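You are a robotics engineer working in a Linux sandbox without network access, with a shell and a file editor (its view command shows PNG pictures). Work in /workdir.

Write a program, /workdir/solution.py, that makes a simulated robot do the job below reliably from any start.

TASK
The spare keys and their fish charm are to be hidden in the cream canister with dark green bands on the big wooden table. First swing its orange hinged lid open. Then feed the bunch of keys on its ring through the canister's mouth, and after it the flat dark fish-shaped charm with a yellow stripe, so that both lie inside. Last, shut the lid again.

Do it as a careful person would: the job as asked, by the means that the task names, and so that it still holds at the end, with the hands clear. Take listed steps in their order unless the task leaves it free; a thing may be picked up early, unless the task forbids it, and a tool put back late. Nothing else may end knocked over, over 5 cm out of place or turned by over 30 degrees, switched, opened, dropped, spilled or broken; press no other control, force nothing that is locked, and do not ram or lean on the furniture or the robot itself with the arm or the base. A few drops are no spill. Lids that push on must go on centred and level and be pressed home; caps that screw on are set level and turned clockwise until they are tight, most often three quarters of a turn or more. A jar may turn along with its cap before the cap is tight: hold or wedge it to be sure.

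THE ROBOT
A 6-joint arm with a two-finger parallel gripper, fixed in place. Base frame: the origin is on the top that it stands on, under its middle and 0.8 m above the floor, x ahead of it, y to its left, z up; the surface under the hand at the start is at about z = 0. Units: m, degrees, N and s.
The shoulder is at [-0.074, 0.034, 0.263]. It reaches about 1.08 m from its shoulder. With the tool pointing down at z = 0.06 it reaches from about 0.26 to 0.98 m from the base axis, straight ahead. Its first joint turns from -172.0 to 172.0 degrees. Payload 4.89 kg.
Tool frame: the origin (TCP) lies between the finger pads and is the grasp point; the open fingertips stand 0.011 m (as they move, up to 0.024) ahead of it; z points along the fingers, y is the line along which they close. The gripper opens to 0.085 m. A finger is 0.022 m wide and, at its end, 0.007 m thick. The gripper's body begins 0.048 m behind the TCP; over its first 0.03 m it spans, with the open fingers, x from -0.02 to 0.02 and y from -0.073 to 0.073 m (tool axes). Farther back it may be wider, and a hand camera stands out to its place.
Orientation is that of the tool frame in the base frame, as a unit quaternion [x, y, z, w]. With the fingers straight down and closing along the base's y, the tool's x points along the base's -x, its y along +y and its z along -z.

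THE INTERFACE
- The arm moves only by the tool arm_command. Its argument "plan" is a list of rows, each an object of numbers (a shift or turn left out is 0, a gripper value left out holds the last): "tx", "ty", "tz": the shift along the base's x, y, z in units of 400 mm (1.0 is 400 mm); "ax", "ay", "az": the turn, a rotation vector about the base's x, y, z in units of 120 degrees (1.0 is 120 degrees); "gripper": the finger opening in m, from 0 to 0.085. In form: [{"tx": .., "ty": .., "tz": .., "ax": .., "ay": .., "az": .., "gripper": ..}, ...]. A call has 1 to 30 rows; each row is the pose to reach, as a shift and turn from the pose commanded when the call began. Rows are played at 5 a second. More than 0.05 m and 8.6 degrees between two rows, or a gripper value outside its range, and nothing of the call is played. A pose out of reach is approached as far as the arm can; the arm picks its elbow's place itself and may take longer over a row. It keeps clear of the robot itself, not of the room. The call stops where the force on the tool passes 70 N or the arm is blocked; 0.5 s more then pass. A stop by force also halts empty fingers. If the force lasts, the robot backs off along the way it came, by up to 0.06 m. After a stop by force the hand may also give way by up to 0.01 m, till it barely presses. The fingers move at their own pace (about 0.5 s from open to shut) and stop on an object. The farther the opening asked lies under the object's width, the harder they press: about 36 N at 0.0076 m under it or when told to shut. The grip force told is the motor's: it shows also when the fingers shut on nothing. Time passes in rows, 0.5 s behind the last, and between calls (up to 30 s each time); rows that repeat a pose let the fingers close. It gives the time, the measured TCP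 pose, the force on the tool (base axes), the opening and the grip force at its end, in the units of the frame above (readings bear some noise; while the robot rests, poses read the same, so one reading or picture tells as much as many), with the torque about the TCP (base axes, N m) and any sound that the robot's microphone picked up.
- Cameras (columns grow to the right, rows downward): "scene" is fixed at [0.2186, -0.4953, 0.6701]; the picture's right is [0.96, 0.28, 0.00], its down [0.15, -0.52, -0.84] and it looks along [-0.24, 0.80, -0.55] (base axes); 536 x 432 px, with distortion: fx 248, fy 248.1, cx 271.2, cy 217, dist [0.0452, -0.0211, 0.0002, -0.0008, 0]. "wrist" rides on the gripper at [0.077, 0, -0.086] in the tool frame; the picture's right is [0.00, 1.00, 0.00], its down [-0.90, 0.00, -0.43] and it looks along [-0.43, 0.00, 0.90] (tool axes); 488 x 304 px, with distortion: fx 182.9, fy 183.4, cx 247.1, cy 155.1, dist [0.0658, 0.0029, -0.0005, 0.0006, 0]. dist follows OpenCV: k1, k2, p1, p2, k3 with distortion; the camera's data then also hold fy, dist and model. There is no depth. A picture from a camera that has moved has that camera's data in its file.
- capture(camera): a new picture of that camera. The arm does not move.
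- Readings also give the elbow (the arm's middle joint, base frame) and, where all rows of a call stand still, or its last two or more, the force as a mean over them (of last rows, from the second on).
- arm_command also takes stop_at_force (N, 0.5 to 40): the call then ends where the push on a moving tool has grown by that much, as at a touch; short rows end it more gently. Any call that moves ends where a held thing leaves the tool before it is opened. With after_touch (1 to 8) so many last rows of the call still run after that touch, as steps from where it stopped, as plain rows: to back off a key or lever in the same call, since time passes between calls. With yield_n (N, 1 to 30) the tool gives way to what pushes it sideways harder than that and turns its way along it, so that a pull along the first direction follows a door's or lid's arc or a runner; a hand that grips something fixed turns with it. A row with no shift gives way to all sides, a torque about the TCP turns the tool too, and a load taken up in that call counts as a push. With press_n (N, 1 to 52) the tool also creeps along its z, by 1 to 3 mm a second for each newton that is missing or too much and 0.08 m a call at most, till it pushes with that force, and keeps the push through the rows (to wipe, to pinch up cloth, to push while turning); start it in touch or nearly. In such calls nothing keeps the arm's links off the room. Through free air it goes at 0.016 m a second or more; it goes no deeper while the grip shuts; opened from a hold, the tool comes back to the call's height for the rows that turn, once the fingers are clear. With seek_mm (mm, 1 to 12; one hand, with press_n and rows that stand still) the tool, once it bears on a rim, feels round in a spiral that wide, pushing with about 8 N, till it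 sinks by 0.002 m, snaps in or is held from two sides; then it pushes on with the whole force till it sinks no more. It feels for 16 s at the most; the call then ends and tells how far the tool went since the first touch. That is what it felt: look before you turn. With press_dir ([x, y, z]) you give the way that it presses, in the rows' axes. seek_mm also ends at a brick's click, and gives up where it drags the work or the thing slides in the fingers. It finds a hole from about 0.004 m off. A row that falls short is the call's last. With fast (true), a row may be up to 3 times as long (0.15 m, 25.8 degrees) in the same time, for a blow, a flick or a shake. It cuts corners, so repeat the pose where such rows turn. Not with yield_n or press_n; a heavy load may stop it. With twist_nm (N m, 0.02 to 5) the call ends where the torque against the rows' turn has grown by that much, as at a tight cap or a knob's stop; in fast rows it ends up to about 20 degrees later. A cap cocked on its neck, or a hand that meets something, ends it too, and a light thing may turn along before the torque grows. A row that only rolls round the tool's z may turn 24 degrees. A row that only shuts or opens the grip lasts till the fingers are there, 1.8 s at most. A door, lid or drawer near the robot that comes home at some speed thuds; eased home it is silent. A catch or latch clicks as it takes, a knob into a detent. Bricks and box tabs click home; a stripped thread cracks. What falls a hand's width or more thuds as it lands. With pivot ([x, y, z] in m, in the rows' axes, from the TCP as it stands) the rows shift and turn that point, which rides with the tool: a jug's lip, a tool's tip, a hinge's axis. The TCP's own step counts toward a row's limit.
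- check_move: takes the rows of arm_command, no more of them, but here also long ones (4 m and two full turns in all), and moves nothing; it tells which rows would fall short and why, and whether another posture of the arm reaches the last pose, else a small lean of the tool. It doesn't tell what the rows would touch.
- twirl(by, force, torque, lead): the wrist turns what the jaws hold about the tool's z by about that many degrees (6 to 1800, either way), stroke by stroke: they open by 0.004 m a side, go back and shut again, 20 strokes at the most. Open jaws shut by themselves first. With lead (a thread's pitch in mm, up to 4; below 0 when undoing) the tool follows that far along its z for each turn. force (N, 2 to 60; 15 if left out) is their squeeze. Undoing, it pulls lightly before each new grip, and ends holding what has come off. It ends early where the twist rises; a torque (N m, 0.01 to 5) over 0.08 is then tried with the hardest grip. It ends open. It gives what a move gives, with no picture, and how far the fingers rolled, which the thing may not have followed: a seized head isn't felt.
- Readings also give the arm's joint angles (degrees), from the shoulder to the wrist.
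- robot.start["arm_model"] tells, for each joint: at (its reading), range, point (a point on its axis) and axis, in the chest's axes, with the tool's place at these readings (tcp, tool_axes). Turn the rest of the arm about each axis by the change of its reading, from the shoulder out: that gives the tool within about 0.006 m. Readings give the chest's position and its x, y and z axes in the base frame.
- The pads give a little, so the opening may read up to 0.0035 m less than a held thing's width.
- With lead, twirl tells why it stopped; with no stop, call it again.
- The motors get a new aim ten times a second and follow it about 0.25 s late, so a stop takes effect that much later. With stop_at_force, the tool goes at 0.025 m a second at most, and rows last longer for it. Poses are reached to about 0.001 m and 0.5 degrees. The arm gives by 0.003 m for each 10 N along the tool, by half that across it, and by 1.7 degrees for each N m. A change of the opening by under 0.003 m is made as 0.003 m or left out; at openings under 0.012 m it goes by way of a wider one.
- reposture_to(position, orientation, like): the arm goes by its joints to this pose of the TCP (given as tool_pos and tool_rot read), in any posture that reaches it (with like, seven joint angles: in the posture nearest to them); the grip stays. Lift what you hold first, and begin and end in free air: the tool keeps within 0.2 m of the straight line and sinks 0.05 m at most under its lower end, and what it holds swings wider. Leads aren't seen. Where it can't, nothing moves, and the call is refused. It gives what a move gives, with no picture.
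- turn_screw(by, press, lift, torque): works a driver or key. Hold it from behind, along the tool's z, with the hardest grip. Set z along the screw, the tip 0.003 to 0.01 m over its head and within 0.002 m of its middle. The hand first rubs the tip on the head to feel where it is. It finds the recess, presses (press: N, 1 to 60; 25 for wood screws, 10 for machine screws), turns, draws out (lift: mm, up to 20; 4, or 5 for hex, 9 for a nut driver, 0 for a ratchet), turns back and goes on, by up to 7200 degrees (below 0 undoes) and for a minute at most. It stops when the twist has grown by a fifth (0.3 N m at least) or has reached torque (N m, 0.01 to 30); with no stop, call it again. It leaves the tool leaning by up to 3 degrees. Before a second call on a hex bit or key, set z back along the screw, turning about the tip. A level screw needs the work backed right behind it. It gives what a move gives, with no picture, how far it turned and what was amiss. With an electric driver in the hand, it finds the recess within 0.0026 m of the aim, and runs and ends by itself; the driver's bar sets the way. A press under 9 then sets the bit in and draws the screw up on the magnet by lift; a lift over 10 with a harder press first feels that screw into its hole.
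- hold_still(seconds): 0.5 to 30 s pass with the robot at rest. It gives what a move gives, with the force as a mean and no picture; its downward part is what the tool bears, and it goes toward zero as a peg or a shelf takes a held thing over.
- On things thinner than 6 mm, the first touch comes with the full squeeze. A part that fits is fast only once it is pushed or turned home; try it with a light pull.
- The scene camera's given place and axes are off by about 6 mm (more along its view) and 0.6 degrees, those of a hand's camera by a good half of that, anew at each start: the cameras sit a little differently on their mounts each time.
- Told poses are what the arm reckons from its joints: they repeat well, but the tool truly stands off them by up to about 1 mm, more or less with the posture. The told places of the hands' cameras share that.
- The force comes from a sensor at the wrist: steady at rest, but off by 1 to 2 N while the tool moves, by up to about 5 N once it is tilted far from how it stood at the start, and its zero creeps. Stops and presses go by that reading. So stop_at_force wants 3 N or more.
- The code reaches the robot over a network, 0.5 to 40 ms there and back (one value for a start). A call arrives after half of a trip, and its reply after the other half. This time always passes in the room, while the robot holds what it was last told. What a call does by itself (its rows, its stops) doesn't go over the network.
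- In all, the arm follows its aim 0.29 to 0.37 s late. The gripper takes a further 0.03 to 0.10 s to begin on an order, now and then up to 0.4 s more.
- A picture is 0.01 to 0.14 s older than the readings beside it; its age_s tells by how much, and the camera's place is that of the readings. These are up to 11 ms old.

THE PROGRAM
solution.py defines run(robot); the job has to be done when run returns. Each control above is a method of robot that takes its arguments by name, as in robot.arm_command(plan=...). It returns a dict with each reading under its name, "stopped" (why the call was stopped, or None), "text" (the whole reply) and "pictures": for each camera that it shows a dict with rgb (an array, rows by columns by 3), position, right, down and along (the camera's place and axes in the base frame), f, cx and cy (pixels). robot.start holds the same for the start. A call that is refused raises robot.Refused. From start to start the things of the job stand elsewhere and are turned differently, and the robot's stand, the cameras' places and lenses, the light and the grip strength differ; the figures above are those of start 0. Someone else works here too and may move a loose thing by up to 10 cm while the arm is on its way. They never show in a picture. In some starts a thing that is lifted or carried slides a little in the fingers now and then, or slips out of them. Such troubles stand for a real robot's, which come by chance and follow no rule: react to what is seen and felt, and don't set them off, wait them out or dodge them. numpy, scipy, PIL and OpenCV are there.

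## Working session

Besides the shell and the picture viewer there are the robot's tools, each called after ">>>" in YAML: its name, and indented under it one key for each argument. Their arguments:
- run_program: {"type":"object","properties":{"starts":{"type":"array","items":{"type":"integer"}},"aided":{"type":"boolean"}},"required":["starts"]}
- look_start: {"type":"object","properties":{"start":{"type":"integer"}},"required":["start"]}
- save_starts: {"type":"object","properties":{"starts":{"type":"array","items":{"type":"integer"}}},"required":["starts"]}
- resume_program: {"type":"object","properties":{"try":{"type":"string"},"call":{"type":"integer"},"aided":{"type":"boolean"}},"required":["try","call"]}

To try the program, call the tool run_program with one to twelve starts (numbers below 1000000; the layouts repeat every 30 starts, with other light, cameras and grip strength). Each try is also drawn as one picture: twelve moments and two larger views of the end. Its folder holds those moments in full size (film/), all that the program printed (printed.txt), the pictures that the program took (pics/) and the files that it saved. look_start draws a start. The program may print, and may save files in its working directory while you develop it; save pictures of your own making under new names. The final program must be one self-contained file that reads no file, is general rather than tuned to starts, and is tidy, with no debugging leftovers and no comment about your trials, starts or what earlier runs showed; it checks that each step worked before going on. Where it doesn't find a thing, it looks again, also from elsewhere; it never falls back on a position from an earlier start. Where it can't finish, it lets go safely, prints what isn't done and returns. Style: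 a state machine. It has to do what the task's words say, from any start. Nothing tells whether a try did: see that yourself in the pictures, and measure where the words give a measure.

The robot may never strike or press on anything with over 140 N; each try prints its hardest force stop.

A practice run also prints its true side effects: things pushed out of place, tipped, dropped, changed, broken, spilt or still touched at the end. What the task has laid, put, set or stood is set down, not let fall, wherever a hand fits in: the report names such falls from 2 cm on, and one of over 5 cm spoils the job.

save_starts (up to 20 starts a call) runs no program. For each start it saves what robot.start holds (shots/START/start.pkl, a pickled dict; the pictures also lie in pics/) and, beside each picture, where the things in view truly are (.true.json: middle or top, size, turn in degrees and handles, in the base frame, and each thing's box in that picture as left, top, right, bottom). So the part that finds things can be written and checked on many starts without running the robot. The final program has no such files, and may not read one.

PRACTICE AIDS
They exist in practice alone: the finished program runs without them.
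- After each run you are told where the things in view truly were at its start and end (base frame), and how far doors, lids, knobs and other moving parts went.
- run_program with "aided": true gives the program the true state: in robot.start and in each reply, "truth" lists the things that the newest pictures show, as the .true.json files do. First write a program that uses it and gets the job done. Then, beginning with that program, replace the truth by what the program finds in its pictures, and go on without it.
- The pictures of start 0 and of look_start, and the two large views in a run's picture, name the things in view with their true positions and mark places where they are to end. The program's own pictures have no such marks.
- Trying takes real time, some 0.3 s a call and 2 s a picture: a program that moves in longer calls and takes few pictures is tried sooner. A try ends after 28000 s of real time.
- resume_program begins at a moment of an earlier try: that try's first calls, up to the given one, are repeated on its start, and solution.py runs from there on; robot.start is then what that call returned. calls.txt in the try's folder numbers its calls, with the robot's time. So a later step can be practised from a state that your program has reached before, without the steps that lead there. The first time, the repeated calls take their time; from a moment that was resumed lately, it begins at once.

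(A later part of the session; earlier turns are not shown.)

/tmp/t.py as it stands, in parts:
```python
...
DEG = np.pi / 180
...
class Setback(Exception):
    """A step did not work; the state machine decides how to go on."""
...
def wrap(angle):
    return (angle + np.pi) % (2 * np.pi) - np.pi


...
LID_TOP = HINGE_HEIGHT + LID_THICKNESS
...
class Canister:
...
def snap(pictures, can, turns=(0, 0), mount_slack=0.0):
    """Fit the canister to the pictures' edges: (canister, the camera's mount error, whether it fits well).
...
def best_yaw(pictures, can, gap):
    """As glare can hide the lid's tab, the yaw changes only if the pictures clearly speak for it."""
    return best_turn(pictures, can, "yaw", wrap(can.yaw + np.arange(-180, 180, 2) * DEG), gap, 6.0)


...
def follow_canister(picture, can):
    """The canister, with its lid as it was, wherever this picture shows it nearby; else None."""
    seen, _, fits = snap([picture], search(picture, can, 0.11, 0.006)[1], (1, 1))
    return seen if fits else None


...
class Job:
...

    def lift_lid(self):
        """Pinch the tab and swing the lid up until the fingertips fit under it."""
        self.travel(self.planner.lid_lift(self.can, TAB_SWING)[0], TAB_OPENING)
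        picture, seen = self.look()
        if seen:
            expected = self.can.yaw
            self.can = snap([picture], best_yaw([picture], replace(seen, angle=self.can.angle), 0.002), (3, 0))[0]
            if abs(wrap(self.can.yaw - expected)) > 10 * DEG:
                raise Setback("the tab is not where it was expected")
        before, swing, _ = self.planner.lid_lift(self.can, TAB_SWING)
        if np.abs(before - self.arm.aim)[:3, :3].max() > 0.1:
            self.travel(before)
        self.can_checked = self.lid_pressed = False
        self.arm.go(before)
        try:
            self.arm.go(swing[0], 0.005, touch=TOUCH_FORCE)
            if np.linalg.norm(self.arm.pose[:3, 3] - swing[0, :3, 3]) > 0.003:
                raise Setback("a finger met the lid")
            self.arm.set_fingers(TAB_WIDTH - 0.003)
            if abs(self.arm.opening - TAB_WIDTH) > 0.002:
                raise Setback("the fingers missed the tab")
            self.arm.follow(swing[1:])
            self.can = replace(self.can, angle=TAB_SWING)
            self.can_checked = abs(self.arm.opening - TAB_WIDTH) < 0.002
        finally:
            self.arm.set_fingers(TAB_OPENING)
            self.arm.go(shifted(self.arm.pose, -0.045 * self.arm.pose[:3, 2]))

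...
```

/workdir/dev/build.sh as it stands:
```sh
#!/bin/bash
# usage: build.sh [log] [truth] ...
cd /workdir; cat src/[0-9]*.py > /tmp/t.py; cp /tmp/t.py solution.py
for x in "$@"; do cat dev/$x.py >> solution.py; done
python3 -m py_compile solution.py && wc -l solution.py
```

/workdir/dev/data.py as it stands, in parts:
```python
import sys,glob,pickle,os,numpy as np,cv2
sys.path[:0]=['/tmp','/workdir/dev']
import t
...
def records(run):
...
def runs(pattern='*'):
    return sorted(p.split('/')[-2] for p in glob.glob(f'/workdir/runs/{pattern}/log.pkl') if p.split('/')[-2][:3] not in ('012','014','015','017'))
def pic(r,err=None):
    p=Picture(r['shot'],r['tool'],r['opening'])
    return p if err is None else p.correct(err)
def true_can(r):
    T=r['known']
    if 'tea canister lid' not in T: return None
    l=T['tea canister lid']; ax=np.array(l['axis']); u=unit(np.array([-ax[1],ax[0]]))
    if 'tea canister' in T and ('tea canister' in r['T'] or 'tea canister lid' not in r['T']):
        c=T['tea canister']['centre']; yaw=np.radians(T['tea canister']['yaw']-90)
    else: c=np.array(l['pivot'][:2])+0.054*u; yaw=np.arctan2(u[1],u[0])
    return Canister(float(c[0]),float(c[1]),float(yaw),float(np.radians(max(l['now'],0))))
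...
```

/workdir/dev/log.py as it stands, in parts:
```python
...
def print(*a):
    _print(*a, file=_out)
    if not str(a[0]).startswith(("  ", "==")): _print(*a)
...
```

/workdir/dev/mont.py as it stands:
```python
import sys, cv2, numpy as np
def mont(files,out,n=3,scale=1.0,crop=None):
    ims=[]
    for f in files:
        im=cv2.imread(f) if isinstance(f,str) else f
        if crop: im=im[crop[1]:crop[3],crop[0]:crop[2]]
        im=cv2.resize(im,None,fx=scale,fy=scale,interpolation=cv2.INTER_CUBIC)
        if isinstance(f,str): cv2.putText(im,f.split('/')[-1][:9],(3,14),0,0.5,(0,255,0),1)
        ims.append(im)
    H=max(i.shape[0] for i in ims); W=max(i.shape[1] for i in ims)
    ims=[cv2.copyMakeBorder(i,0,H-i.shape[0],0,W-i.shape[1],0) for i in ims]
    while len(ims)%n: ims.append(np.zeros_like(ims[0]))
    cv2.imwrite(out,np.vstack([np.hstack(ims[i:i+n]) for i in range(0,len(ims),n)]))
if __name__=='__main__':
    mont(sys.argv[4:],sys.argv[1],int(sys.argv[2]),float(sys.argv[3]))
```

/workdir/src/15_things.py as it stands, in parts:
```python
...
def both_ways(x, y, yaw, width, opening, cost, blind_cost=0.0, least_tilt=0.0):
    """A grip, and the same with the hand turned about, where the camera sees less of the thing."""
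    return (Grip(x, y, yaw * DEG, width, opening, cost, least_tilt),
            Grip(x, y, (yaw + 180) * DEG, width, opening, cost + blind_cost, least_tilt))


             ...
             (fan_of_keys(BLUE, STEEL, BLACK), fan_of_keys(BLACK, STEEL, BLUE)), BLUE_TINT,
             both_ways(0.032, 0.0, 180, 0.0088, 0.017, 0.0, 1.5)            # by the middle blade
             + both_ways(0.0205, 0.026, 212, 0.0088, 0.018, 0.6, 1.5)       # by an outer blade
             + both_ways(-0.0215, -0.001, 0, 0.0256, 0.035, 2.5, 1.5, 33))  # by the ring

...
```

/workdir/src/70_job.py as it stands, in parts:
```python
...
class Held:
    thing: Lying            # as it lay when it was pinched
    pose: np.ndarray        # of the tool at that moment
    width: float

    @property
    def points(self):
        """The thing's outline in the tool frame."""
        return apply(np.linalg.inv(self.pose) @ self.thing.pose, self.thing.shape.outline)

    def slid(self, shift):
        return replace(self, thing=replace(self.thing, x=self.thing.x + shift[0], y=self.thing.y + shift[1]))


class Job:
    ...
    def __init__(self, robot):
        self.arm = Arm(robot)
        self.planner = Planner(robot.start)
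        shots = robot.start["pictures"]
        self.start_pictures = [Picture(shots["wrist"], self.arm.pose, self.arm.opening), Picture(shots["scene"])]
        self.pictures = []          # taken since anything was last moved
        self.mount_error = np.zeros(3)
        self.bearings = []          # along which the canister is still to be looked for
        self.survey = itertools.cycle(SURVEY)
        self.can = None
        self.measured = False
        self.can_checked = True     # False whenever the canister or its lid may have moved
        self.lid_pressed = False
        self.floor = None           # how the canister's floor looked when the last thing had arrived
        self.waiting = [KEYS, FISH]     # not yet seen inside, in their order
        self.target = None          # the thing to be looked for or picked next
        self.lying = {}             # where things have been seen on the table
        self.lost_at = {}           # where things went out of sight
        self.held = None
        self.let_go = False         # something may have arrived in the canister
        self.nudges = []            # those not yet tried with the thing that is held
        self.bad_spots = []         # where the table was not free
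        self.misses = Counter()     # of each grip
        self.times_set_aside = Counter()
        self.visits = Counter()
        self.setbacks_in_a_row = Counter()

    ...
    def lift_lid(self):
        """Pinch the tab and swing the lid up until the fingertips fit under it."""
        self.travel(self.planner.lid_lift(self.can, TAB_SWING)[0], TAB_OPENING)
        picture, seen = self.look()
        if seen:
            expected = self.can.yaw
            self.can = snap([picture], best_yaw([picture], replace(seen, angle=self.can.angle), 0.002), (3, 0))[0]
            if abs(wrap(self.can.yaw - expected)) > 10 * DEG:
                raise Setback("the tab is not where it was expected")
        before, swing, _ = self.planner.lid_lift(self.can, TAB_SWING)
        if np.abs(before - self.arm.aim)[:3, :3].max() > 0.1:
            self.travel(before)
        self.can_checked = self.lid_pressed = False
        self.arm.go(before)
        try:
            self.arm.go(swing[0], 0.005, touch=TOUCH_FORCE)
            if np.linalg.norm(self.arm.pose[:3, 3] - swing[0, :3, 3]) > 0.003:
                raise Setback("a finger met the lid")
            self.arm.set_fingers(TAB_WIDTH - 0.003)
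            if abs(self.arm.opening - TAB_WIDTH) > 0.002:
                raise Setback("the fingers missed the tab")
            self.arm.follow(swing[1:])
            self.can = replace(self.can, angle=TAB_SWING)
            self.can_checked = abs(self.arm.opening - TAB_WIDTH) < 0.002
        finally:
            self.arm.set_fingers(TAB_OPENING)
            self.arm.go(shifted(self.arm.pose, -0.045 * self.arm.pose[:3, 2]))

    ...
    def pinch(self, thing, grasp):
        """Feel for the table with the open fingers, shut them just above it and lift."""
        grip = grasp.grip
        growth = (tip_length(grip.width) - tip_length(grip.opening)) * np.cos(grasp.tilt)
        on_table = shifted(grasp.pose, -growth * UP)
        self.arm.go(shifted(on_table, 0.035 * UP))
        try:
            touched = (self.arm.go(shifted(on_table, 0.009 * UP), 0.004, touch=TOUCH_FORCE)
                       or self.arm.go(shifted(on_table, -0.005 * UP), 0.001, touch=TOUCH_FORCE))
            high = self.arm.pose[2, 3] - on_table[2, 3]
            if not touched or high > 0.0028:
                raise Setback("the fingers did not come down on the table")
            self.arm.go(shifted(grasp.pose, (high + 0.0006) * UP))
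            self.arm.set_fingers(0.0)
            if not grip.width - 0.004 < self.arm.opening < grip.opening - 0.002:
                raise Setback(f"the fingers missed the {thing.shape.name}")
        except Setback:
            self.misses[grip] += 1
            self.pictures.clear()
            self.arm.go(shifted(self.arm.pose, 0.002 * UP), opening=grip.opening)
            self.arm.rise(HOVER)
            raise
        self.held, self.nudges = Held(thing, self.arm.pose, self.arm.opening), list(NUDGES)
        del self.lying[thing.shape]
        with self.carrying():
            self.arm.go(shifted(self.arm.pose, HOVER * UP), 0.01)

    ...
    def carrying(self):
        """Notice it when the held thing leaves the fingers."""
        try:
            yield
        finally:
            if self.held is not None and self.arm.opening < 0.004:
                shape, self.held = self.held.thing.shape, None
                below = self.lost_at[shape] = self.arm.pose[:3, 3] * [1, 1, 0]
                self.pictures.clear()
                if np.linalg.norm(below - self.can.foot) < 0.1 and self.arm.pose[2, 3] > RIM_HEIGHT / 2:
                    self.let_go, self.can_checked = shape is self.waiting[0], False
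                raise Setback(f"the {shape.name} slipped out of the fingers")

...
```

```bash
cd /workdir; cat > dev/exp_lift.py <<'E'
import sys; sys.path.insert(0,'/workdir/dev')
from data import *
for run in runs('025*')+runs('026*')+runs('029*'):
    R=records(run)
    for r in R:
        if r['state']!='lift_lid': continue
        p=pic(r,r['mount']); can=Canister(*r['can']); tc=true_can(r)
        seen=follow_canister(p,can)
        if not seen: print(run,r['n'],'eye z %.3f'%p.eye[2],'not seen'); continue
        a=snap([p],best_yaw([p],replace(seen,angle=can.angle),0.002),(3,0))[0]
        f=lambda c:'%5.1f %5.1f %6.1f'%(1000*(c.x-tc.x),1000*(c.y-tc.y),wrap(c.yaw-tc.yaw)/DEG)
        print(run,r['n'],'eye z %.3f'%p.eye[2],'before',f(can),'follow',f(seen),'new',f(a))
E
python3 dev/exp_lift.py
```

```text
025_start62 36 eye z 0.301 before  -0.5  -0.4  -18.2 follow  -0.8   0.3  -18.2 new  -0.8   0.3   -0.5
025_start62 44 eye z 0.303 before  -0.3   1.3   -1.0 follow  -0.6   2.0   -0.5 new  -0.5   2.1   -0.3
025_start63 31 eye z 0.301 before   1.3  -1.0   -0.6 follow   1.1  -0.4   -0.4 new   1.0  -0.4   -0.3
025_start76 30 eye z 0.277 before   0.7   0.0   -1.2 follow  -1.0   0.8   -0.4 new  -0.9   0.3    0.6
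025_start78 10 eye z 0.285 before   0.6  -1.1    0.3 follow   0.4  -1.1    1.0 new   0.4  -1.2    1.4
025_start86 11 eye z 0.297 before   0.1   1.0   -0.4 follow   0.2   0.5   -0.2 new   0.2   0.3    1.5
025_start87 27 eye z 0.280 before  -0.8  -1.9   -0.1 follow  -0.7  -1.5   -0.6 new  -0.8  -1.6   -0.9
026_start60 10 eye z 0.302 before   1.1  -1.6    0.9 follow   1.3  -0.7    0.2 new   1.2  -0.7    0.0
026_start61 10 eye z 0.305 before  -1.4  -0.3    0.4 follow  -0.7  -0.6    0.3 new  -0.8  -0.7    0.7
026_start64 28 eye z 0.303 before   0.5  -0.4    1.2 follow   1.4   0.1    0.3 new   1.6   0.2   -0.8
026_start65 29 eye z 0.203 before   0.3   0.6    0.5 follow   0.9   0.4    0.3 new   1.0   0.8   -1.0
026_start66 11 eye z 0.301 before   1.1  -0.4   -0.4 follow   1.5  -1.2   -0.7 new   1.6  -0.8   -1.1
026_start67 10 eye z 0.292 before  -0.0  -1.2    1.4 follow   0.2  -1.2    0.1 new   0.3  -1.0   -0.4
026_start68 10 eye z 0.197 before  -0.7   0.2   -0.2 follow  -1.2   0.0   -0.1 new  -1.1   0.1   -0.2
026_start69 9 eye z 0.301 before  -1.4  -0.2   -0.4 follow  -0.7  -0.4    0.2 new  -0.8  -0.3    0.5
026_start70 10 eye z 0.292 before  -0.6  -0.3    0.2 follow  -1.0   0.4    0.4 new  -0.9   0.4    0.6
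026_start71 10 eye z 0.301 before  -1.1  -0.9    0.4 follow  -0.5  -0.1    0.1 new  -0.5  -0.1   -0.1
026_start72 10 eye z 0.303 before -49.8  22.4    0.2 follow   1.7   0.0    0.5 new   1.9   0.1    0.7
026_start72 14 eye z 0.303 before   1.3  -0.4    1.1 follow   0.7   0.5    0.7 new   0.7   0.4    0.4
026_start73 9 eye z 0.303 before   2.1  -1.4    0.3 follow   1.9  -1.5   -0.1 new   2.0  -1.3   -0.4
029_start74 9 eye z 0.304 before   0.2  -1.4   -0.1 follow   0.1  -0.3   -0.6 new   0.3  -0.2   -0.9
029_start75 12 eye z 0.297 before  -0.7  -0.5   -0.7 follow  -0.2  -0.5   -0.1 new  -0.2  -0.5    0.2
029_start77 28 eye z 0.306 before   2.5  -1.5    0.3 follow   2.0  -2.1    0.1 new   1.9  -2.1   -0.4
029_start79 9 eye z 0.296 before  -0.4  -1.1   -0.6 follow   0.4  -1.0   -0.0 new   0.2  -1.1    0.6
029_start80 10 eye z 0.301 before  -1.5  -0.6    0.6 follow  -1.2   0.4    0.6 new  -1.1   0.3    0.7
029_start81 10 eye z 0.300 before   1.5   0.3   -0.2 follow   1.2   0.4   -0.4 new   1.2   0.4   -0.3
029_start82 9 eye z 0.223 before  -9.5 -55.6   -0.3 follow   1.9   0.1   -0.3 new   2.2   0.7   -0.2
029_start82 13 eye z 0.196 before   1.5  -0.8   -0.3 follow   1.4   0.4   -0.9 new   1.8   0.4   -1.0
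029_start83 16 eye z 0.297 before   1.1  -1.3   -0.2 follow   1.2  -1.6   -0.3 new   1.5  -1.5   -0.5
029_start84 34 eye z 0.170 before   2.1   1.8    0.4 follow   1.6   2.4   -0.3 new   1.9   2.7  -11.3
029_start84 36 eye z 0.170 before   1.9   2.7  -11.3 follow   2.7   2.2  -11.0 new   2.6   2.4  -12.9
029_start84 50 eye z 0.169 before   1.8   2.4    0.2 follow   1.7   2.3    0.5 new   1.6   2.6  -11.5
029_start84 52 eye z 0.169 before   1.6   2.6  -11.5 follow   1.7   2.7  -11.7 new   1.5   2.9  -18.8
029_start84 66 eye z 0.170 before   1.9   1.8    1.0 follow   2.0   2.4    1.6 new   1.7   2.4  -10.9
029_start84 68 eye z 0.169 before   1.7   2.4  -10.9 follow   1.9   2.3  -11.3 new   1.8   2.4  -17.0
029_start84 82 eye z 0.170 before   2.7   1.7   -0.2 follow   2.8   2.4    0.3 new   2.5   2.8   -7.3
029_start85 10 eye z 0.307 before  63.6 -20.7    0.2 follow   0.6  -0.9    0.5 new   0.6  -1.0    0.9
029_start85 14 eye z 0.307 before   0.7  -1.0   -1.6 follow   0.9  -0.4   -1.5 new   0.9  -0.4   -0.4
029_start88 34 eye z 0.302 before   1.8  -2.0    0.1 follow   0.7  -0.3   -0.0 new   0.7  -0.3   -0.1
029_start89 9 eye z 0.217 before  -0.5  -1.4   -0.4 follow   0.0  -1.5   -0.1 new   0.2  -1.2    0.2
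```

```bash
cd /workdir; python3 - <<'E'
p='src/70_job.py'; s=open(p).read()
old='''        if seen:
            expected = self.can.yaw
            self.can = snap([picture], best_yaw([picture], replace(seen, angle=self.can.angle), 0.002), (3, 0))[0]
            if abs(wrap(self.can.yaw - expected)) > 10 * DEG:
                raise Setback("the tab is not where it was expected")
'''
new='''        self.can = expected = replace(self.can, x=seen.x, y=seen.y) if seen else self.can
        if seen and picture.eye[2] > LID_TOP + 0.06:        # from lower down, the lid shows edge-on
            self.can = snap([picture], best_yaw([picture], expected, 0.002), (3, 0))[0]
            if abs(wrap(self.can.yaw - expected.yaw)) > 10 * DEG:
                raise Setback("the tab is not where it was expected")
'''
assert old in s; s=s.replace(old,new)
open(p,'w').write(s)
E
grep -n "slipped" runs/0{18,19,20,21,22,23,24,25,26,27,28,29}*/log.txt | head -40; for r in 029_start88; do grep -v "^   [ 0-9]" runs/$r/log.txt | cut -c1-200 | head -90; done
```

```text
runs/018_start6/log.txt:42:The keys slipped out of the fingers.
runs/020_start24/log.txt:109:PICK: the keys slipped out of the fingers
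runs/022_start18/log.txt:66:PICK: the keys slipped out of the fingers
runs/022_start19/log.txt:66:FEED: the keys slipped out of the fingers
runs/023_start56/log.txt:67:FEED: the keys slipped out of the fingers
runs/023_start56/log.txt:101:FEED: the keys slipped out of the fingers
runs/023_start57/log.txt:115:FEED: the keys slipped out of the fingers
runs/025_start63/log.txt:102:FEED: the bunch of keys slipped out of the fingers
runs/025_start76/log.txt:96:PICK: the bunch of keys slipped out of the fingers
runs/026_start66/log.txt:70:PICK: the bunch of keys slipped out of the fingers
runs/028_start70/log.txt:173:ring25 0 24 FAIL the bunch of keys slipped out of the fingers
runs/028_start70/log.txt:222:ring30 0 0 FAIL the bunch of keys slipped out of the fingers
runs/029_start84/log.txt:175:PICK: the bunch of keys slipped out of the fingers
runs/029_start88/log.txt:109:FEED: the bunch of keys slipped out of the fingers
runs/029_start88/log.txt:144:PICK: the bunch of keys slipped out of the fingers
runs/029_start88/log.txt:177:FEED: the bunch of keys slipped out of the fingers
== find_canister  None cpu 0.4
   pic 2 eye [0.2616 0.3157 0.442 ] keys [0.322, 0.319, 0.003] -21.0/0 gnet [0.561, 0.561, 0.003] -135.0/0 ster [0.49, 0.479, 0.065] -140.0/0  lid [0.489, 0.48, 0.134] -0.0/None
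== measure_canister  can 0.4970 0.4800 yaw 0.0 lid 0.0 cpu 1.2
   pic 4 eye [0.4642 0.4423 0.3168] keys [0.322, 0.319, 0.003] -21.0/0 gnet [0.561, 0.561, 0.003] -135.0/0 ster [0.49, 0.479, 0.065] -140.0/0  lid [0.489, 0.48, 0.134] -0.0/None
   pic 7 eye [0.4641 0.4417 0.3174] keys [0.322, 0.319, 0.003] -21.0/0 gnet [0.561, 0.561, 0.003] -135.0/0 ster [0.49, 0.479, 0.065] -140.0/0  lid [0.489, 0.48, 0.134] -0.0/None
== find_thing bunch of keys can 0.4918 0.4770 yaw 130.1 lid 0.0 cpu 1.8
== find_thing fish can 0.4918 0.4770 yaw 130.1 lid 0.0 cpu 2.6
   pic 9 eye [0.3586 0.3279 0.3196] keys [0.322, 0.319, 0.003] -21.0/0 gnet [0.561, 0.561, 0.003] -135.0/0 ster [0.49, 0.479, 0.065] -140.0/0  lid [0.489, 0.48, 0.134] -0.0/None
   pic 12 eye [0.6004 0.5952 0.2798] keys [0.322, 0.319, 0.003] -21.0/0 gnet [0.561, 0.561, 0.003] -135.0/0 ster [0.49, 0.479, 0.065] -140.0/0  lid [0.489, 0.48, 0.134] -0.0/None
== pick fish can 0.4918 0.4770 yaw 130.1 lid 0.0 cpu 7.9
   pic 15 eye [0.5622 0.5574 0.223 ] keys [0.322, 0.319, 0.003] -21.0/0 gnet [0.561, 0.561, 0.003] -135.0/0 ster [0.49, 0.479, 0.065] -140.0/0  lid [0.489, 0.48, 0.134] -0.0/None
   pic 18 eye [0.6172 0.642  0.1431] keys [0.322, 0.319, 0.003] -21.0/0 gnet [0.561, 0.561, 0.003] -135.0/0 ster [0.49, 0.479, 0.065] -140.0/0  lid [0.489, 0.48, 0.134] -0.0/None
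== set_aside fish can 0.4918 0.4770 yaw 130.1 lid 0.0 cpu 9.0
== lift_lid fish can 0.4918 0.4770 yaw 130.1 lid 0.0 cpu 9.5
   pic 34 eye [0.4446 0.5342 0.2973] keys [0.322, 0.319, 0.003] -21.0/0 gnet [0.576, 0.669, 0.003] -135.0/0 ster [0.49, 0.479, 0.065] -140.0/0  lid [0.489, 0.48, 0.134] -0.0/None
== push_lid_open fish can 0.4907 0.4787 yaw 129.9 lid 60.0 cpu 9.7
   pic 44 eye [0.4138 0.5699 0.3182] keys [0.322, 0.319, 0.003] -21.0/0 gnet [0.576, 0.669, 0.003] -135.0/0 ster [0.49, 0.479, 0.065] -140.0/0  lid [0.508, 0.458, 0.18] 60.1/None
   pic 46 eye [0.4139 0.57   0.2678] keys [0.322, 0.319, 0.003] -21.0/0 gnet [0.576, 0.669, 0.003] -135.0/0 ster [0.49, 0.479, 0.065] -140.0/0  lid [0.508, 0.458, 0.18] 60.1/None
== check_canister fish can 0.4907 0.4787 yaw 129.9 lid 105.0 cpu 10.2
   pic 51 eye [0.4905 0.4778 0.3703] keys [0.322, 0.319, 0.003] -21.0/0 gnet [0.576, 0.669, 0.003] -135.0/0 ster [0.49, 0.479, 0.065] -140.0/0  lid [0.536, 0.425, 0.183] 106.2/None
== pick bunch of keys can 0.4915 0.4788 yaw 130.8 lid 105.2 cpu 10.9
   pic 53 eye [0.3256 0.3143 0.224 ] keys [0.322, 0.319, 0.003] -21.0/0 gnet [0.576, 0.669, 0.003] -135.0/0 ster [0.49, 0.479, 0.065] -140.0/0  lid [0.536, 0.425, 0.183] 106.2/None
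   pic 56 eye [0.2824 0.3318 0.1608] keys [0.322, 0.319, 0.003] -21.0/0 gnet [0.576, 0.669, 0.003] -135.0/0 ster [0.49, 0.479, 0.065] -140.0/0  lid [0.536, 0.425, 0.183] 106.2/None
== feed bunch of keys can 0.4915 0.4788 yaw 130.8 lid 105.2 cpu 12.1
FEED: the bunch of keys slipped out of the fingers
== check_canister bunch of keys can 0.4915 0.4788 yaw 130.8 lid 105.2 cpu 12.6
   pic 68 eye [0.4919 0.4788 0.3706] keys [0.337, 0.311, 0.003] -11.0/0 gnet [0.576, 0.669, 0.003] -135.0/0 ster [0.49, 0.479, 0.065] -140.0/0  lid [0.536, 0.425, 0.183] 106.2/None
== find_thing bunch of keys can 0.4916 0.4785 yaw 130.5 lid 105.2 cpu 13.1
   pic 71 eye [0.2845 0.2326 0.3204] keys [0.337, 0.311, 0.003] -11.0/0 gnet [0.576, 0.669, 0.003] -135.0/0 ster [0.49, 0.479, 0.065] -140.0/0  lid [0.536, 0.425, 0.183] 106.2/None
== pick bunch of keys can 0.4916 0.4785 yaw 130.5 lid 105.2 cpu 17.3
   pic 75 eye [0.34   0.309  0.2234] keys [0.337, 0.311, 0.003] -11.0/0 gnet [0.576, 0.669, 0.003] -135.0/0 ster [0.49, 0.479, 0.065] -140.0/0  lid [0.536, 0.425, 0.183] 106.2/None
   pic 77 eye [0.2955 0.3169 0.1602] keys [0.337, 0.311, 0.003] -11.0/0 gnet [0.576, 0.669, 0.003] -135.0/0 ster [0.49, 0.479, 0.065] -140.0/0  lid [0.536, 0.425, 0.183] 106.2/None
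MOVED call 83 t 183 pick bunch of keys [0.337, 0.31] -13.0 -> [0.346, 0.309] 0.0 tool [0.37 0.3  0.02] [0.37 0.3  0.07]
PICK: the bunch of keys slipped out of the fingers
== find_thing bunch of keys can 0.4916 0.4785 yaw 130.5 lid 105.2 cpu 18.7
   pic 86 eye [0.2985 0.2323 0.3201] keys [0.346, 0.309, 0.003] 0.0/0 gnet [0.576, 0.669, 0.003] -135.0/0 ster [0.49, 0.479, 0.065] -140.0/0  lid [0.536, 0.425, 0.183] 106.2/None
== pick bunch of keys can 0.4916 0.4785 yaw 130.5 lid 105.2 cpu 21.0
   pic 90 eye [0.3488 0.3071 0.2244] keys [0.346, 0.309, 0.003] 0.0/0 gnet [0.576, 0.669, 0.003] -135.0/0 ster [0.49, 0.479, 0.065] -140.0/0  lid [0.536, 0.425, 0.183] 106.2/None
   pic 92 eye [0.3032 0.3072 0.1607] keys [0.346, 0.309, 0.003] 0.0/0 gnet [0.576, 0.669, 0.003] -135.0/0 ster [0.49, 0.479, 0.065] -140.0/0  lid [0.536, 0.425, 0.183] 106.2/None
== feed bunch of keys can 0.4916 0.4785 yaw 130.5 lid 105.2 cpu 22.4
MOVED call 100 t 215 feed bunch of keys [0.383, 0.309] -174.0 -> [0.389, 0.303] -166.0 tool [0.4  0.32 0.23] [0.38 0.31 0.23]
FEED: the bunch of keys slipped out of the fingers
== check_canister bunch of keys can 0.4916 0.4785 yaw 130.5 lid 105.2 cpu 23.1
   pic 104 eye [0.4921 0.4781 0.3702] keys [0.389, 0.303, 0.003] -166.0/180 gnet [0.576, 0.669, 0.003] -135.0/0 ster [0.49, 0.479, 0.065] -140.0/0  lid [0.536, 0.425, 0.183] 106.2/None
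== find_thing bunch of keys can 0.4918 0.4786 yaw 130.3 lid 105.4 cpu 23.7
== pick bunch of keys can 0.4918 0.4786 yaw 130.3 lid 105.4 cpu 25.2
   pic 109 eye [0.3955 0.3003 0.2238] keys [0.389, 0.303, 0.003] -166.0/180 gnet [0.576, 0.669, 0.003] -135.0/0 ster [0.49, 0.479, 0.065] -140.0/0  lid [0.536, 0.425, 0.183] 106.2/None
   pic 115 eye [0.4265 0.3072 0.1691] keys [0.389, 0.303, 0.003] -166.0/180 gnet [0.576, 0.669, 0.003] -135.0/0 ster [0.49, 0.479, 0.065] -140.0/0  lid [0.536, 0.425, 0.183] 106.2/None
== feed bunch of keys can 0.4918 0.4786 yaw 130.3 lid 105.4 cpu 26.5
   pic 127 eye [0.4054 0.4625 0.2693] keys [0.488, 0.478, 0.178] 13.0/150 gnet [0.576, 0.669, 0.003] -135.0/0 ster [0.49, 0.479, 0.065] -140.0/0  lid [0.536, 0.425, 0.183] 106.2/None
   pic 131 eye [0.4041 0.4618 0.1763] keys [0.486, 0.477, 0.085] 13.0/150 gnet [0.576, 0.669, 0.003] -135.0/0 ster [0.49, 0.479, 0.065] -140.0/0  lid [0.536, 0.425, 0.183] 106.2/None
== check_inside bunch of keys can 0.4916 0.4784 yaw 130.3 lid 105.4 cpu 27.2
   pic 135 eye [0.4918 0.4777 0.2999] keys [0.495, 0.479, 0.007] 15.0/180 gnet [0.576, 0.669, 0.003] -135.0/0 ster [0.491, 0.479, 0.065] -140.0/0  lid [0.536, 0.425, 0.183] 106.4/None
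== pick fish can 0.4916 0.4784 yaw 130.3 lid 105.4 cpu 27.6
   pic 138 eye [0.5761 0.6661 0.2238] keys [0.495, 0.479, 0.007] 15.0/180 gnet [0.576, 0.669, 0.003] -135.0/0 ster [0.491, 0.479, 0.065] -140.0/0  lid [0.536, 0.425, 0.183] 106.4/None
   pic 141 eye [0.5441 0.6229 0.1718] keys [0.495, 0.479, 0.007] 15.0/180 gnet [0.576, 0.669, 0.003] -135.0/0 ster [0.491, 0.479, 0.065] -140.0/0  lid [0.536, 0.425, 0.183] 106.4/None
== feed fish can 0.4916 0.4784 yaw 130.3 lid 105.4 cpu 29.1
   pic 150 eye [0.429  0.5124 0.2786] keys [0.495, 0.479, 0.007] 15.0/180 gnet [0.492, 0.477, 0.17] 145.0/10 ster [0.491, 0.479, 0.065] -140.0/0  lid [0.536, 0.425, 0.183] 106.4/None
   pic 153 eye [0.4274 0.514  0.2062] keys [0.495, 0.479, 0.007] 15.0/180 gnet [0.49, 0.478, 0.098] 145.0/10 ster [0.491, 0.479, 0.065] -140.0/0  lid [0.536, 0.425, 0.183] 106.4/None
== check_inside fish can 0.4920 0.4784 yaw 130.3 lid 105.4 cpu 30.1
   pic 158 eye [0.4927 0.4774 0.3004] keys [0.492, 0.479, 0.007] 20.0/180 gnet [0.488, 0.468, 0.015] 161.0/18 ster [0.491, 0.479, 0.065] -140.0/0  lid [0.536, 0.425, 0.183] 106.4/None
== shut_lid fish can 0.4920 0.4784 yaw 130.3 lid 105.4 cpu 30.3
   pic 161 eye [0.5333 0.43   0.3707] keys [0.492, 0.479, 0.007] 20.0/180 gnet [0.488, 0.468, 0.015] 161.0/18 ster [0.491, 0.479, 0.065] -140.0/0  lid [0.536, 0.425, 0.183] 106.4/None
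   pic 163 eye [0.5333 0.4301 0.3205] keys [0.492, 0.479, 0.007] 20.0/180 gnet [0.488, 0.468, 0.015] 161.0/18 ster [0.491, 0.479, 0.065] -140.0/0  lid [0.536, 0.425, 0.183] 106.4/None
== check_canister fish can 0.4920 0.4784 yaw 130.3 lid 6.0 cpu 30.9
   pic 169 eye [0.493  0.4771 0.3101] keys [0.492, 0.479, 0.007] 20.0/180 gnet [0.488, 0.468, 0.015] 161.0/18 ster [0.491, 0.479, 0.065] -140.0/0  lid [0.49, 0.48, 0.134] -0.0/None
```

```bash
cd /workdir; for r in 029_start88 029_start84 026_start66 025_start76 025_start63; do echo "## $r"; grep -B9 "slipped" runs/$r/log.txt | cut -c1-190; done
```

```text
## 029_start88
    58 t136.2 rows 7 {'stop_at_force': 4.0} p [0.3531 0.3062 0.0324] err [ 0.1 -0.1 -0.7] F [-0.3, -0.2, 0.1] op 0.0169  
    59 t139.1 rows 15 {'stop_at_force': 4.0} p [0.3532 0.3065 0.0242] err [0.2 0.2 5.1] F [0.0, 0.2, 0.9] op 0.0169 stopped in row 12: the force on the tool changed b 
    60 t140.0 rows 1  p [0.3532 0.3062 0.0248] err [ 0.2 -0.1 -0.1] F [0.2, 0.9, 0.6] op 0.0169  
    61 t141.2 rows 2  p [0.3533 0.3062 0.0248] err [ 0.3 -0.1 -0.1] F [0.5, 0.9, 1.3] op 0.0088  
    62 t142.8 rows 5  p [0.3527 0.306  0.0749] err [-0.6 -0.2  0.1] F [-0.6, 0.1, -0.4] op 0.0088  
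== feed bunch of keys can 0.4915 0.4788 yaw 130.8 lid 105.2 cpu 12.1
    63 t144.9 rows 8  p [0.3529 0.306  0.1866] err [-25.5 -27.3 -18.5] F [-0.1, 0.9, 0.1] op 0.0 stopped in row 6: the held thing left the tool; th ['heard: thud']
    64 t146.0 rows 2  p [0.3531 0.3061 0.1611] err [-0.2 -0.1 -0.1] F [-0.4, -0.1, 1.0] op 0.0  
    65 t147.0 rows 2  p [0.3531 0.3059 0.1397] err [-0.2 -0.3  0.1] F [0.2, 0.1, 0.9] op 0.0  
FEED: the bunch of keys slipped out of the fingers
--
      find bunch of keys 0.3386 0.3096 yaw 350.0 face 0
      grasp 0.032 0.0 180 tilt 0 cost 0.03
    78 t174.3 rows 1  p [0.3699 0.3039 0.0586] err [-0.3 -0.1 -0.5] F [-0.3, -0.3, 0.5] op 0.0169  
    79 t176.3 rows 7 {'stop_at_force': 4.0} p [0.3705 0.3045 0.0332] err [0.3 0.5 0.1] F [0.0, 0.5, 0.8] op 0.0169  
    80 t179.2 rows 15 {'stop_at_force': 4.0} p [0.3704 0.3044 0.024 ] err [0.2 0.4 4.9] F [-0.7, 0.6, 0.7] op 0.0169 stopped in row 12: the force on the tool changed b 
    81 t180.1 rows 1  p [0.3702 0.3031 0.0249] err [ 0.  -0.9  0.2] F [-0.4, 0.6, 0.3] op 0.0169  
    82 t181.3 rows 2  p [0.3703 0.3031 0.0249] err [ 0.1 -0.9  0.2] F [-0.4, 1.0, 0.5] op 0.0088  
    83 t183.0 rows 6  p [0.3699 0.3021 0.0744] err [-0.4 -1.  -0.5] F [-0.1, -0.2, -0.3] op 0.0 stopped in row 6: the held thing left the tool; th 
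MOVED call 83 t 183 pick bunch of keys [0.337, 0.31] -13.0 -> [0.346, 0.309] 0.0 tool [0.37 0.3  0.02] [0.37 0.3  0.07]
PICK: the bunch of keys slipped out of the fingers
--
    95 t206.9 rows 15 {'stop_at_force': 4.0} p [0.3792 0.3084 0.0239] err [0.2 0.4 4.8] F [0.3, 0.1, 0.1] op 0.0169 stopped in row 12: the force on the tool changed b 
    96 t207.7 rows 1  p [0.3786 0.3076 0.0249] err [-0.4 -0.4  0.3] F [0.1, 0.8, 0.4] op 0.0169  
    97 t208.9 rows 2  p [0.3785 0.3077 0.0249] err [-0.5 -0.3  0.3] F [0.1, 0.8, 0.4] op 0.0088  
    98 t210.8 rows 6  p [0.3784 0.3073 0.0751] err [-0.1 -0.4  0.2] F [0.4, 0.1, -1.1] op 0.0088  
== feed bunch of keys can 0.4916 0.4785 yaw 130.5 lid 105.2 cpu 22.4
    99 t213.6 rows 8  p [0.396  0.3248 0.2345] err [-0.3 -0.3  0.1] F [-0.1, 0.1, 0.6] op 0.0 stopped in row 8: the held thing left the tool; th ['heard: thud']
   100 t214.6 rows 2  p [0.3784 0.3077 0.2341] err [-0.1 -0.  -0.3] F [-0.1, 0.5, 0.5] op 0.0  
MOVED call 100 t 215 feed bunch of keys [0.383, 0.309] -174.0 -> [0.389, 0.303] -166.0 tool [0.4  0.32 0.23] [0.38 0.31 0.23]
   101 t215.7 rows 2  p [0.3784 0.3077 0.2115] err [-0.1 -0.  -0.1] F [-0.3, -0.5, -0.2] op 0.0  
FEED: the bunch of keys slipped out of the fingers
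## 029_start84
      mark_shift [ 0.3 -2.1 -0. ]
      find bunch of keys 0.1058 0.4950 yaw 315.0 face 0
      grasp 0.032 0.0 180 tilt 0 cost 0.10
   105 t216.8 rows 1  p [0.1281 0.472  0.0595] err [-0.3 -0.3  0.4] F [-0.6, 0.1, 0.9] op 0.0168  
   106 t218.9 rows 7 {'stop_at_force': 4.0} p [0.1283 0.4724 0.0335] err [-0.1  0.1  0.4] F [-0.4, -0.3, 0.1] op 0.0168  
   107 t221.8 rows 15 {'stop_at_force': 4.0} p [0.1282 0.4724 0.0247] err [-0.2  0.1  5.6] F [-0.3, -0.8, 0.9] op 0.0168 stopped in row 12: the force on the tool changed b 
   108 t222.6 rows 1  p [0.1284 0.4727 0.0256] err [-0.   0.4  0.2] F [0.2, 0.2, 0.1] op 0.0168  
   109 t223.8 rows 2  p [0.1283 0.4726 0.0256] err [-0.1  0.3  0.2] F [0.2, 0.0, 0.7] op 0.0088  
   110 t225.1 rows 6  p [0.1283 0.4725 0.0604] err [  0.   -0.1 -15.2] F [-0.2, 0.1, 0.1] op 0.0 stopped in row 5: the held thing left the tool; th 
PICK: the bunch of keys slipped out of the fingers
## 026_start66
      mark_shift [-0.7 -1.5 -0. ]
      find bunch of keys 0.6005 0.3817 yaw 314.0 face 0
      grasp 0.032 0.0 180 tilt 0 cost 0.06
    35 t76.9 rows 1  p [0.6229 0.3589 0.0589] err [ 0.2  0.3 -0.2] F [-0.6, -0.7, 0.1] op 0.0166  
    36 t78.9 rows 7 {'stop_at_force': 4.0} p [0.6228 0.3586 0.0335] err [ 0.1 -0.   0.4] F [-0.3, -0.2, 0.2] op 0.0166  
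    37 t81.8 rows 15 {'stop_at_force': 4.0} p [0.623  0.3588 0.0245] err [0.3 0.2 5.4] F [-0.5, -0.4, 0.5] op 0.0166 stopped in row 12: the force on the tool changed b 
    38 t82.6 rows 1  p [0.6223 0.3583 0.0253] err [-0.4 -0.3  0.1] F [-0.9, -0.2, 0.1] op 0.0166  
    39 t83.8 rows 2  p [0.6223 0.3583 0.0253] err [-0.4 -0.3  0.1] F [-0.6, -0.1, 0.2] op 0.0089  
    40 t85.1 rows 6  p [0.622  0.3581 0.0604] err [ -0.3  -0.2 -14.9] F [-0.3, -0.9, -0.2] op 0.0 stopped in row 5: the held thing left the tool; th 
PICK: the bunch of keys slipped out of the fingers
## 025_start76
      find bunch of keys 0.1090 0.6816 yaw 74.0 face 0
      grasp 0.032 0.0 180 tilt 0 cost 0.00
    53 t133.0 rows 1  p [0.1173 0.7123 0.0594] err [-0.5 -0.1  0.3] F [1.0, -0.4, -0.1] op 0.0168  
    54 t135.0 rows 7 {'stop_at_force': 4.0} p [0.1174 0.7119 0.0334] err [-0.4 -0.5  0.3] F [0.4, 0.0, 0.0] op 0.0168  
    55 t138.2 rows 15 {'stop_at_force': 4.0} p [0.1172 0.7124 0.0245] err [-0.6  0.   5.4] F [0.1, -1.1, -0.2] op 0.0168 stopped in row 13: the force on the tool changed b 
    56 t139.0 rows 1  p [0.1187 0.7121 0.0253] err [ 0.9 -0.3  0.1] F [0.3, -0.6, -0.6] op 0.0168  
    57 t140.3 rows 2  p [0.1186 0.7121 0.0251] err [ 0.8 -0.3 -0.1] F [-0.2, -0.7, -0.9] op 0.0088  
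    58 t141.7 rows 5  p [0.1185 0.7121 0.0722] err [-0.1  0.  -2.9] F [-0.3, -0.9, -1.1] op 0.0 stopped in row 5: the held thing left the tool; th 
MOVED call 58 t 142 pick bunch of keys [0.11, 0.681] 71.0 -> [0.111, 0.687] 72.0 tool [0.12 0.71 0.03] [0.12 0.71 0.07]
PICK: the bunch of keys slipped out of the fingers
## 025_start63
    55 t135.0 rows 7 {'stop_at_force': 4.0} p [0.2921 0.427  0.0329] err [ 0.1  0.1 -0.2] F [-0.5, -0.5, 1.1] op 0.0168  
    56 t137.9 rows 15 {'stop_at_force': 4.0} p [0.2923 0.4271 0.0243] err [0.3 0.2 5.2] F [-0.2, -0.4, 1.4] op 0.0168 stopped in row 12: the force on the tool changed b 
    57 t138.8 rows 1  p [0.2918 0.4268 0.0248] err [-0.2 -0.1 -0.2] F [-0.3, -0.3, 0.8] op 0.0168  
    58 t140.1 rows 2  p [0.2918 0.4267 0.0247] err [-0.2 -0.2 -0.3] F [-0.2, -0.2, 0.6] op 0.0088  
    59 t141.8 rows 5  p [0.2917 0.4266 0.074 ] err [-0.1 -0.1 -0.7] F [-0.3, -0.6, 0.2] op 0.0088  
== feed bunch of keys can 0.5807 0.5647 yaw -103.9 lid 104.8 cpu 11.0
    60 t143.9 rows 10  p [0.3198 0.4459 0.1762] err [-94.2 -57.7  -7. ] F [-0.4, -0.5, 0.2] op 0.0 stopped in row 6: the held thing left the tool; th ['heard: thud']
    61 t145.0 rows 2  p [0.2919 0.4266 0.1742] err [ 0.1 -0.1 -0.2] F [-0.1, -0.2, 0.5] op 0.0  
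    62 t146.1 rows 2  p [0.2918 0.4267 0.1493] err [ 0.   0.  -0.2] F [-0.6, -0.5, 1.1] op 0.0  
FEED: the bunch of keys slipped out of the fingers
```

```bash
cd /workdir; for r in runs/02[2-69]*; do awk -v r=$r '/^== pick/{th=$3} /^      grasp/{if(th=="bunch"||th=="keys"){if(g!="")print r,g,res; g=$0;res="ok"} else {if(g!="")print r,g,res; g=""}} /slipped/{res="SLIP"} /missed|come down/{res="MISS"} END{if(g!="")print r,g,res}' $r/log.txt; done | cut -c6- | sort -k3,3 -k7,7n | column -t
```

```text
bash: column: command not found
```

```bash
cd /workdir; for r in runs/02[2-69]*; do awk -v r=$r '/^== pick/{th=$3} /^      grasp/{if(th=="bunch"||th=="keys"){if(g!="")print r,g,res; g=$0;res="ok"} else {if(g!="")print r,g,res; g=""}} /slipped/{res="SLIP"} /missed|come down/{res="MISS"} END{if(g!="")print r,g,res}' $r/log.txt; done | cut -c6- | tr -s ' ' | sort -k3,3 -k7,7n
```

```text
026_start72 grasp -0.03 -0.001 180 tilt -36 cost 6.28 MISS
026_start72 grasp -0.03 -0.001 180 tilt -24 cost 4.21 MISS
026_start72 grasp -0.03 -0.001 180 tilt -21 cost 3.83 MISS
023_start57 grasp -0.03 -0.001 0 tilt 6 cost 1.93 SLIP
023_start56 grasp -0.03 -0.001 0 tilt 39 cost 4.16 MISS
026_start72 grasp -0.03 -0.001 0 tilt 45 cost 4.86 MISS
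029_start80 grasp 0.0205 0.026 212 tilt -9 cost 1.07 MISS
022_start22 grasp 0.0205 0.026 212 tilt 0 cost 0.73 ok
023_start37 grasp 0.0205 0.026 212 tilt 0 cost 0.73 ok
026_start67 grasp 0.0205 0.026 212 tilt 0 cost 0.73 ok
026_start71 grasp 0.0205 0.026 212 tilt 0 cost 0.72 ok
026_start73 grasp 0.0205 0.026 212 tilt 0 cost 0.73 ok
029_start82 grasp 0.0205 0.026 212 tilt 0 cost 0.73 ok
029_start89 grasp 0.0205 0.026 212 tilt 0 cost 0.61 ok
023_start56 grasp 0.032 0.0 360 tilt -18 cost 2.13 MISS
023_start30 grasp 0.032 0.0 180 tilt -12 cost 0.60 ok
024_start30 grasp 0.032 0.0 180 tilt -12 cost 0.59 ok
026_start60 grasp 0.032 0.0 180 tilt -12 cost 0.60 ok
025_start62 grasp 0.032 0.0 180 tilt -9 cost 0.58 ok
022_start27 grasp 0.032 0.0 180 tilt -6 cost 0.39 ok
025_start87 grasp 0.032 0.0 180 tilt -6 cost 0.50 ok
022_start10 grasp 0.032 0.0 180 tilt 0 cost 0.14 ok
022_start16 grasp 0.032 0.0 180 tilt 0 cost 0.00 ok
022_start17 grasp 0.032 0.0 180 tilt 0 cost 0.08 ok
022_start18 grasp 0.032 0.0 180 tilt 0 cost 0.07 SLIP
022_start18 grasp 0.032 0.0 180 tilt 0 cost 0.08 ok
022_start19 grasp 0.032 0.0 180 tilt 0 cost 0.04 ok
022_start19 grasp 0.032 0.0 180 tilt 0 cost 0.05 SLIP
022_start21 grasp 0.032 0.0 180 tilt 0 cost 0.14 ok
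023_start31 grasp 0.032 0.0 180 tilt 0 cost 0.06 ok
023_start36 grasp 0.032 0.0 180 tilt 0 cost 0.06 ok
023_start46 grasp 0.032 0.0 180 tilt 0 cost 0.00 ok
023_start48 grasp 0.032 0.0 180 tilt 0 cost 0.07 ok
023_start53 grasp 0.032 0.0 180 tilt 0 cost 0.10 ok
023_start55 grasp 0.032 0.0 180 tilt 0 cost 0.05 ok
023_start56 grasp 0.032 0.0 180 tilt 0 cost 0.07 SLIP
023_start56 grasp 0.032 0.0 180 tilt 0 cost 0.11 SLIP
023_start58 grasp 0.032 0.0 180 tilt 0 cost 0.04 ok
023_start59 grasp 0.032 0.0 180 tilt 0 cost 0.00 ok
024_start19 grasp 0.032 0.0 180 tilt 0 cost 0.05 ok
024_start56 grasp 0.032 0.0 180 tilt 0 cost 0.11 ok
025_start63 grasp 0.032 0.0 180 tilt 0 cost 0.02 SLIP
025_start63 grasp 0.032 0.0 180 tilt 0 cost 0.05 ok
025_start76 grasp 0.032 0.0 180 tilt 0 cost 0.00 SLIP
025_start76 grasp 0.032 0.0 180 tilt 0 cost 0.00 ok
025_start78 grasp 0.032 0.0 180 tilt 0 cost 0.07 ok
025_start86 grasp 0.032 0.0 180 tilt 0 cost 0.11 ok
026_start61 grasp 0.032 0.0 180 tilt 0 cost 0.06 ok
026_start64 grasp 0.032 0.0 180 tilt 0 cost 0.09 ok
026_start65 grasp 0.032 0.0 180 tilt 0 cost 0.08 ok
026_start66 grasp 0.032 0.0 180 tilt 0 cost 0.06 SLIP
026_start66 grasp 0.032 0.0 180 tilt 0 cost 0.06 ok
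026_start68 grasp 0.032 0.0 180 tilt 0 cost 0.13 ok
026_start69 grasp 0.032 0.0 180 tilt 0 cost 0.04 ok
026_start70 grasp 0.032 0.0 180 tilt 0 cost 0.14 ok
029_start74 grasp 0.032 0.0 180 tilt 0 cost 0.09 ok
029_start75 grasp 0.032 0.0 180 tilt 0 cost 0.07 ok
029_start77 grasp 0.032 0.0 180 tilt 0 cost 0.08 ok
029_start79 grasp 0.032 0.0 180 tilt 0 cost 0.05 ok
029_start80 grasp 0.032 0.0 180 tilt 0 cost 0.14 ok
029_start81 grasp 0.032 0.0 180 tilt 0 cost 0.14 ok
029_start83 grasp 0.032 0.0 180 tilt 0 cost 0.10 ok
029_start84 grasp 0.032 0.0 180 tilt 0 cost 0.10 SLIP
029_start84 grasp 0.032 0.0 180 tilt 0 cost 0.10 ok
029_start85 grasp 0.032 0.0 180 tilt 0 cost 0.05 ok
029_start88 grasp 0.032 0.0 180 tilt 0 cost 0.02 SLIP
029_start88 grasp 0.032 0.0 180 tilt 0 cost 0.03 SLIP
029_start88 grasp 0.032 0.0 180 tilt 0 cost 0.04 SLIP
029_start89 grasp 0.032 0.0 180 tilt 0 cost 0.00 MISS
029_start88 grasp 0.032 0.0 180 tilt 6 cost 0.20 ok
023_start56 grasp 0.032 0.0 180 tilt 36 cost 2.18 ok
026_start72 grasp 0.032 0.0 180 tilt 57 cost 7.38 ok
```

```bash
cd /workdir; python3 - <<'E'
p='src/15_things.py'; s=open(p).read()
old='''             both_ways(0.032, 0.0, 180, 0.0088, 0.017, 0.0, 1.5)            # by the middle blade
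             + both_ways(0.0205, 0.026, 212, 0.0088, 0.018, 0.6, 1.5)       # by an outer blade
'''
new='''             both_ways(0.0205, 0.026, 212, 0.0088, 0.018, 0.0, 1.5)         # by the uppermost blade
             + both_ways(0.032, 0.0, 180, 0.0088, 0.017, 0.6, 1.5)          # by the middle blade
'''
assert old in s; s=s.replace(old,new); open(p,'w').write(s)
p='src/70_job.py'; s=open(p).read()
s=s.replace('''    pose: np.ndarray        # of the tool at that moment
    width: float
''','''    pose: np.ndarray        # of the tool at that moment
    grip: Grip
    width: float
''')
s=s.replace("Held(thing, self.arm.pose, self.arm.opening)","Held(thing, self.arm.pose, grip, self.arm.opening)")
old='''                shape, self.held = self.held.thing.shape, None
'''
new='''                self.misses[self.held.grip] += 1
                shape, self.held = self.held.thing.shape, None
'''
assert old in s; s=s.replace(old,new)
s=s.replace("self.misses = Counter()     # of each grip","self.misses = Counter()     # how often each grip has missed or lost its thing")
open(p,'w').write(s)
E
dev/build.sh log
```

```text
1670 solution.py
```

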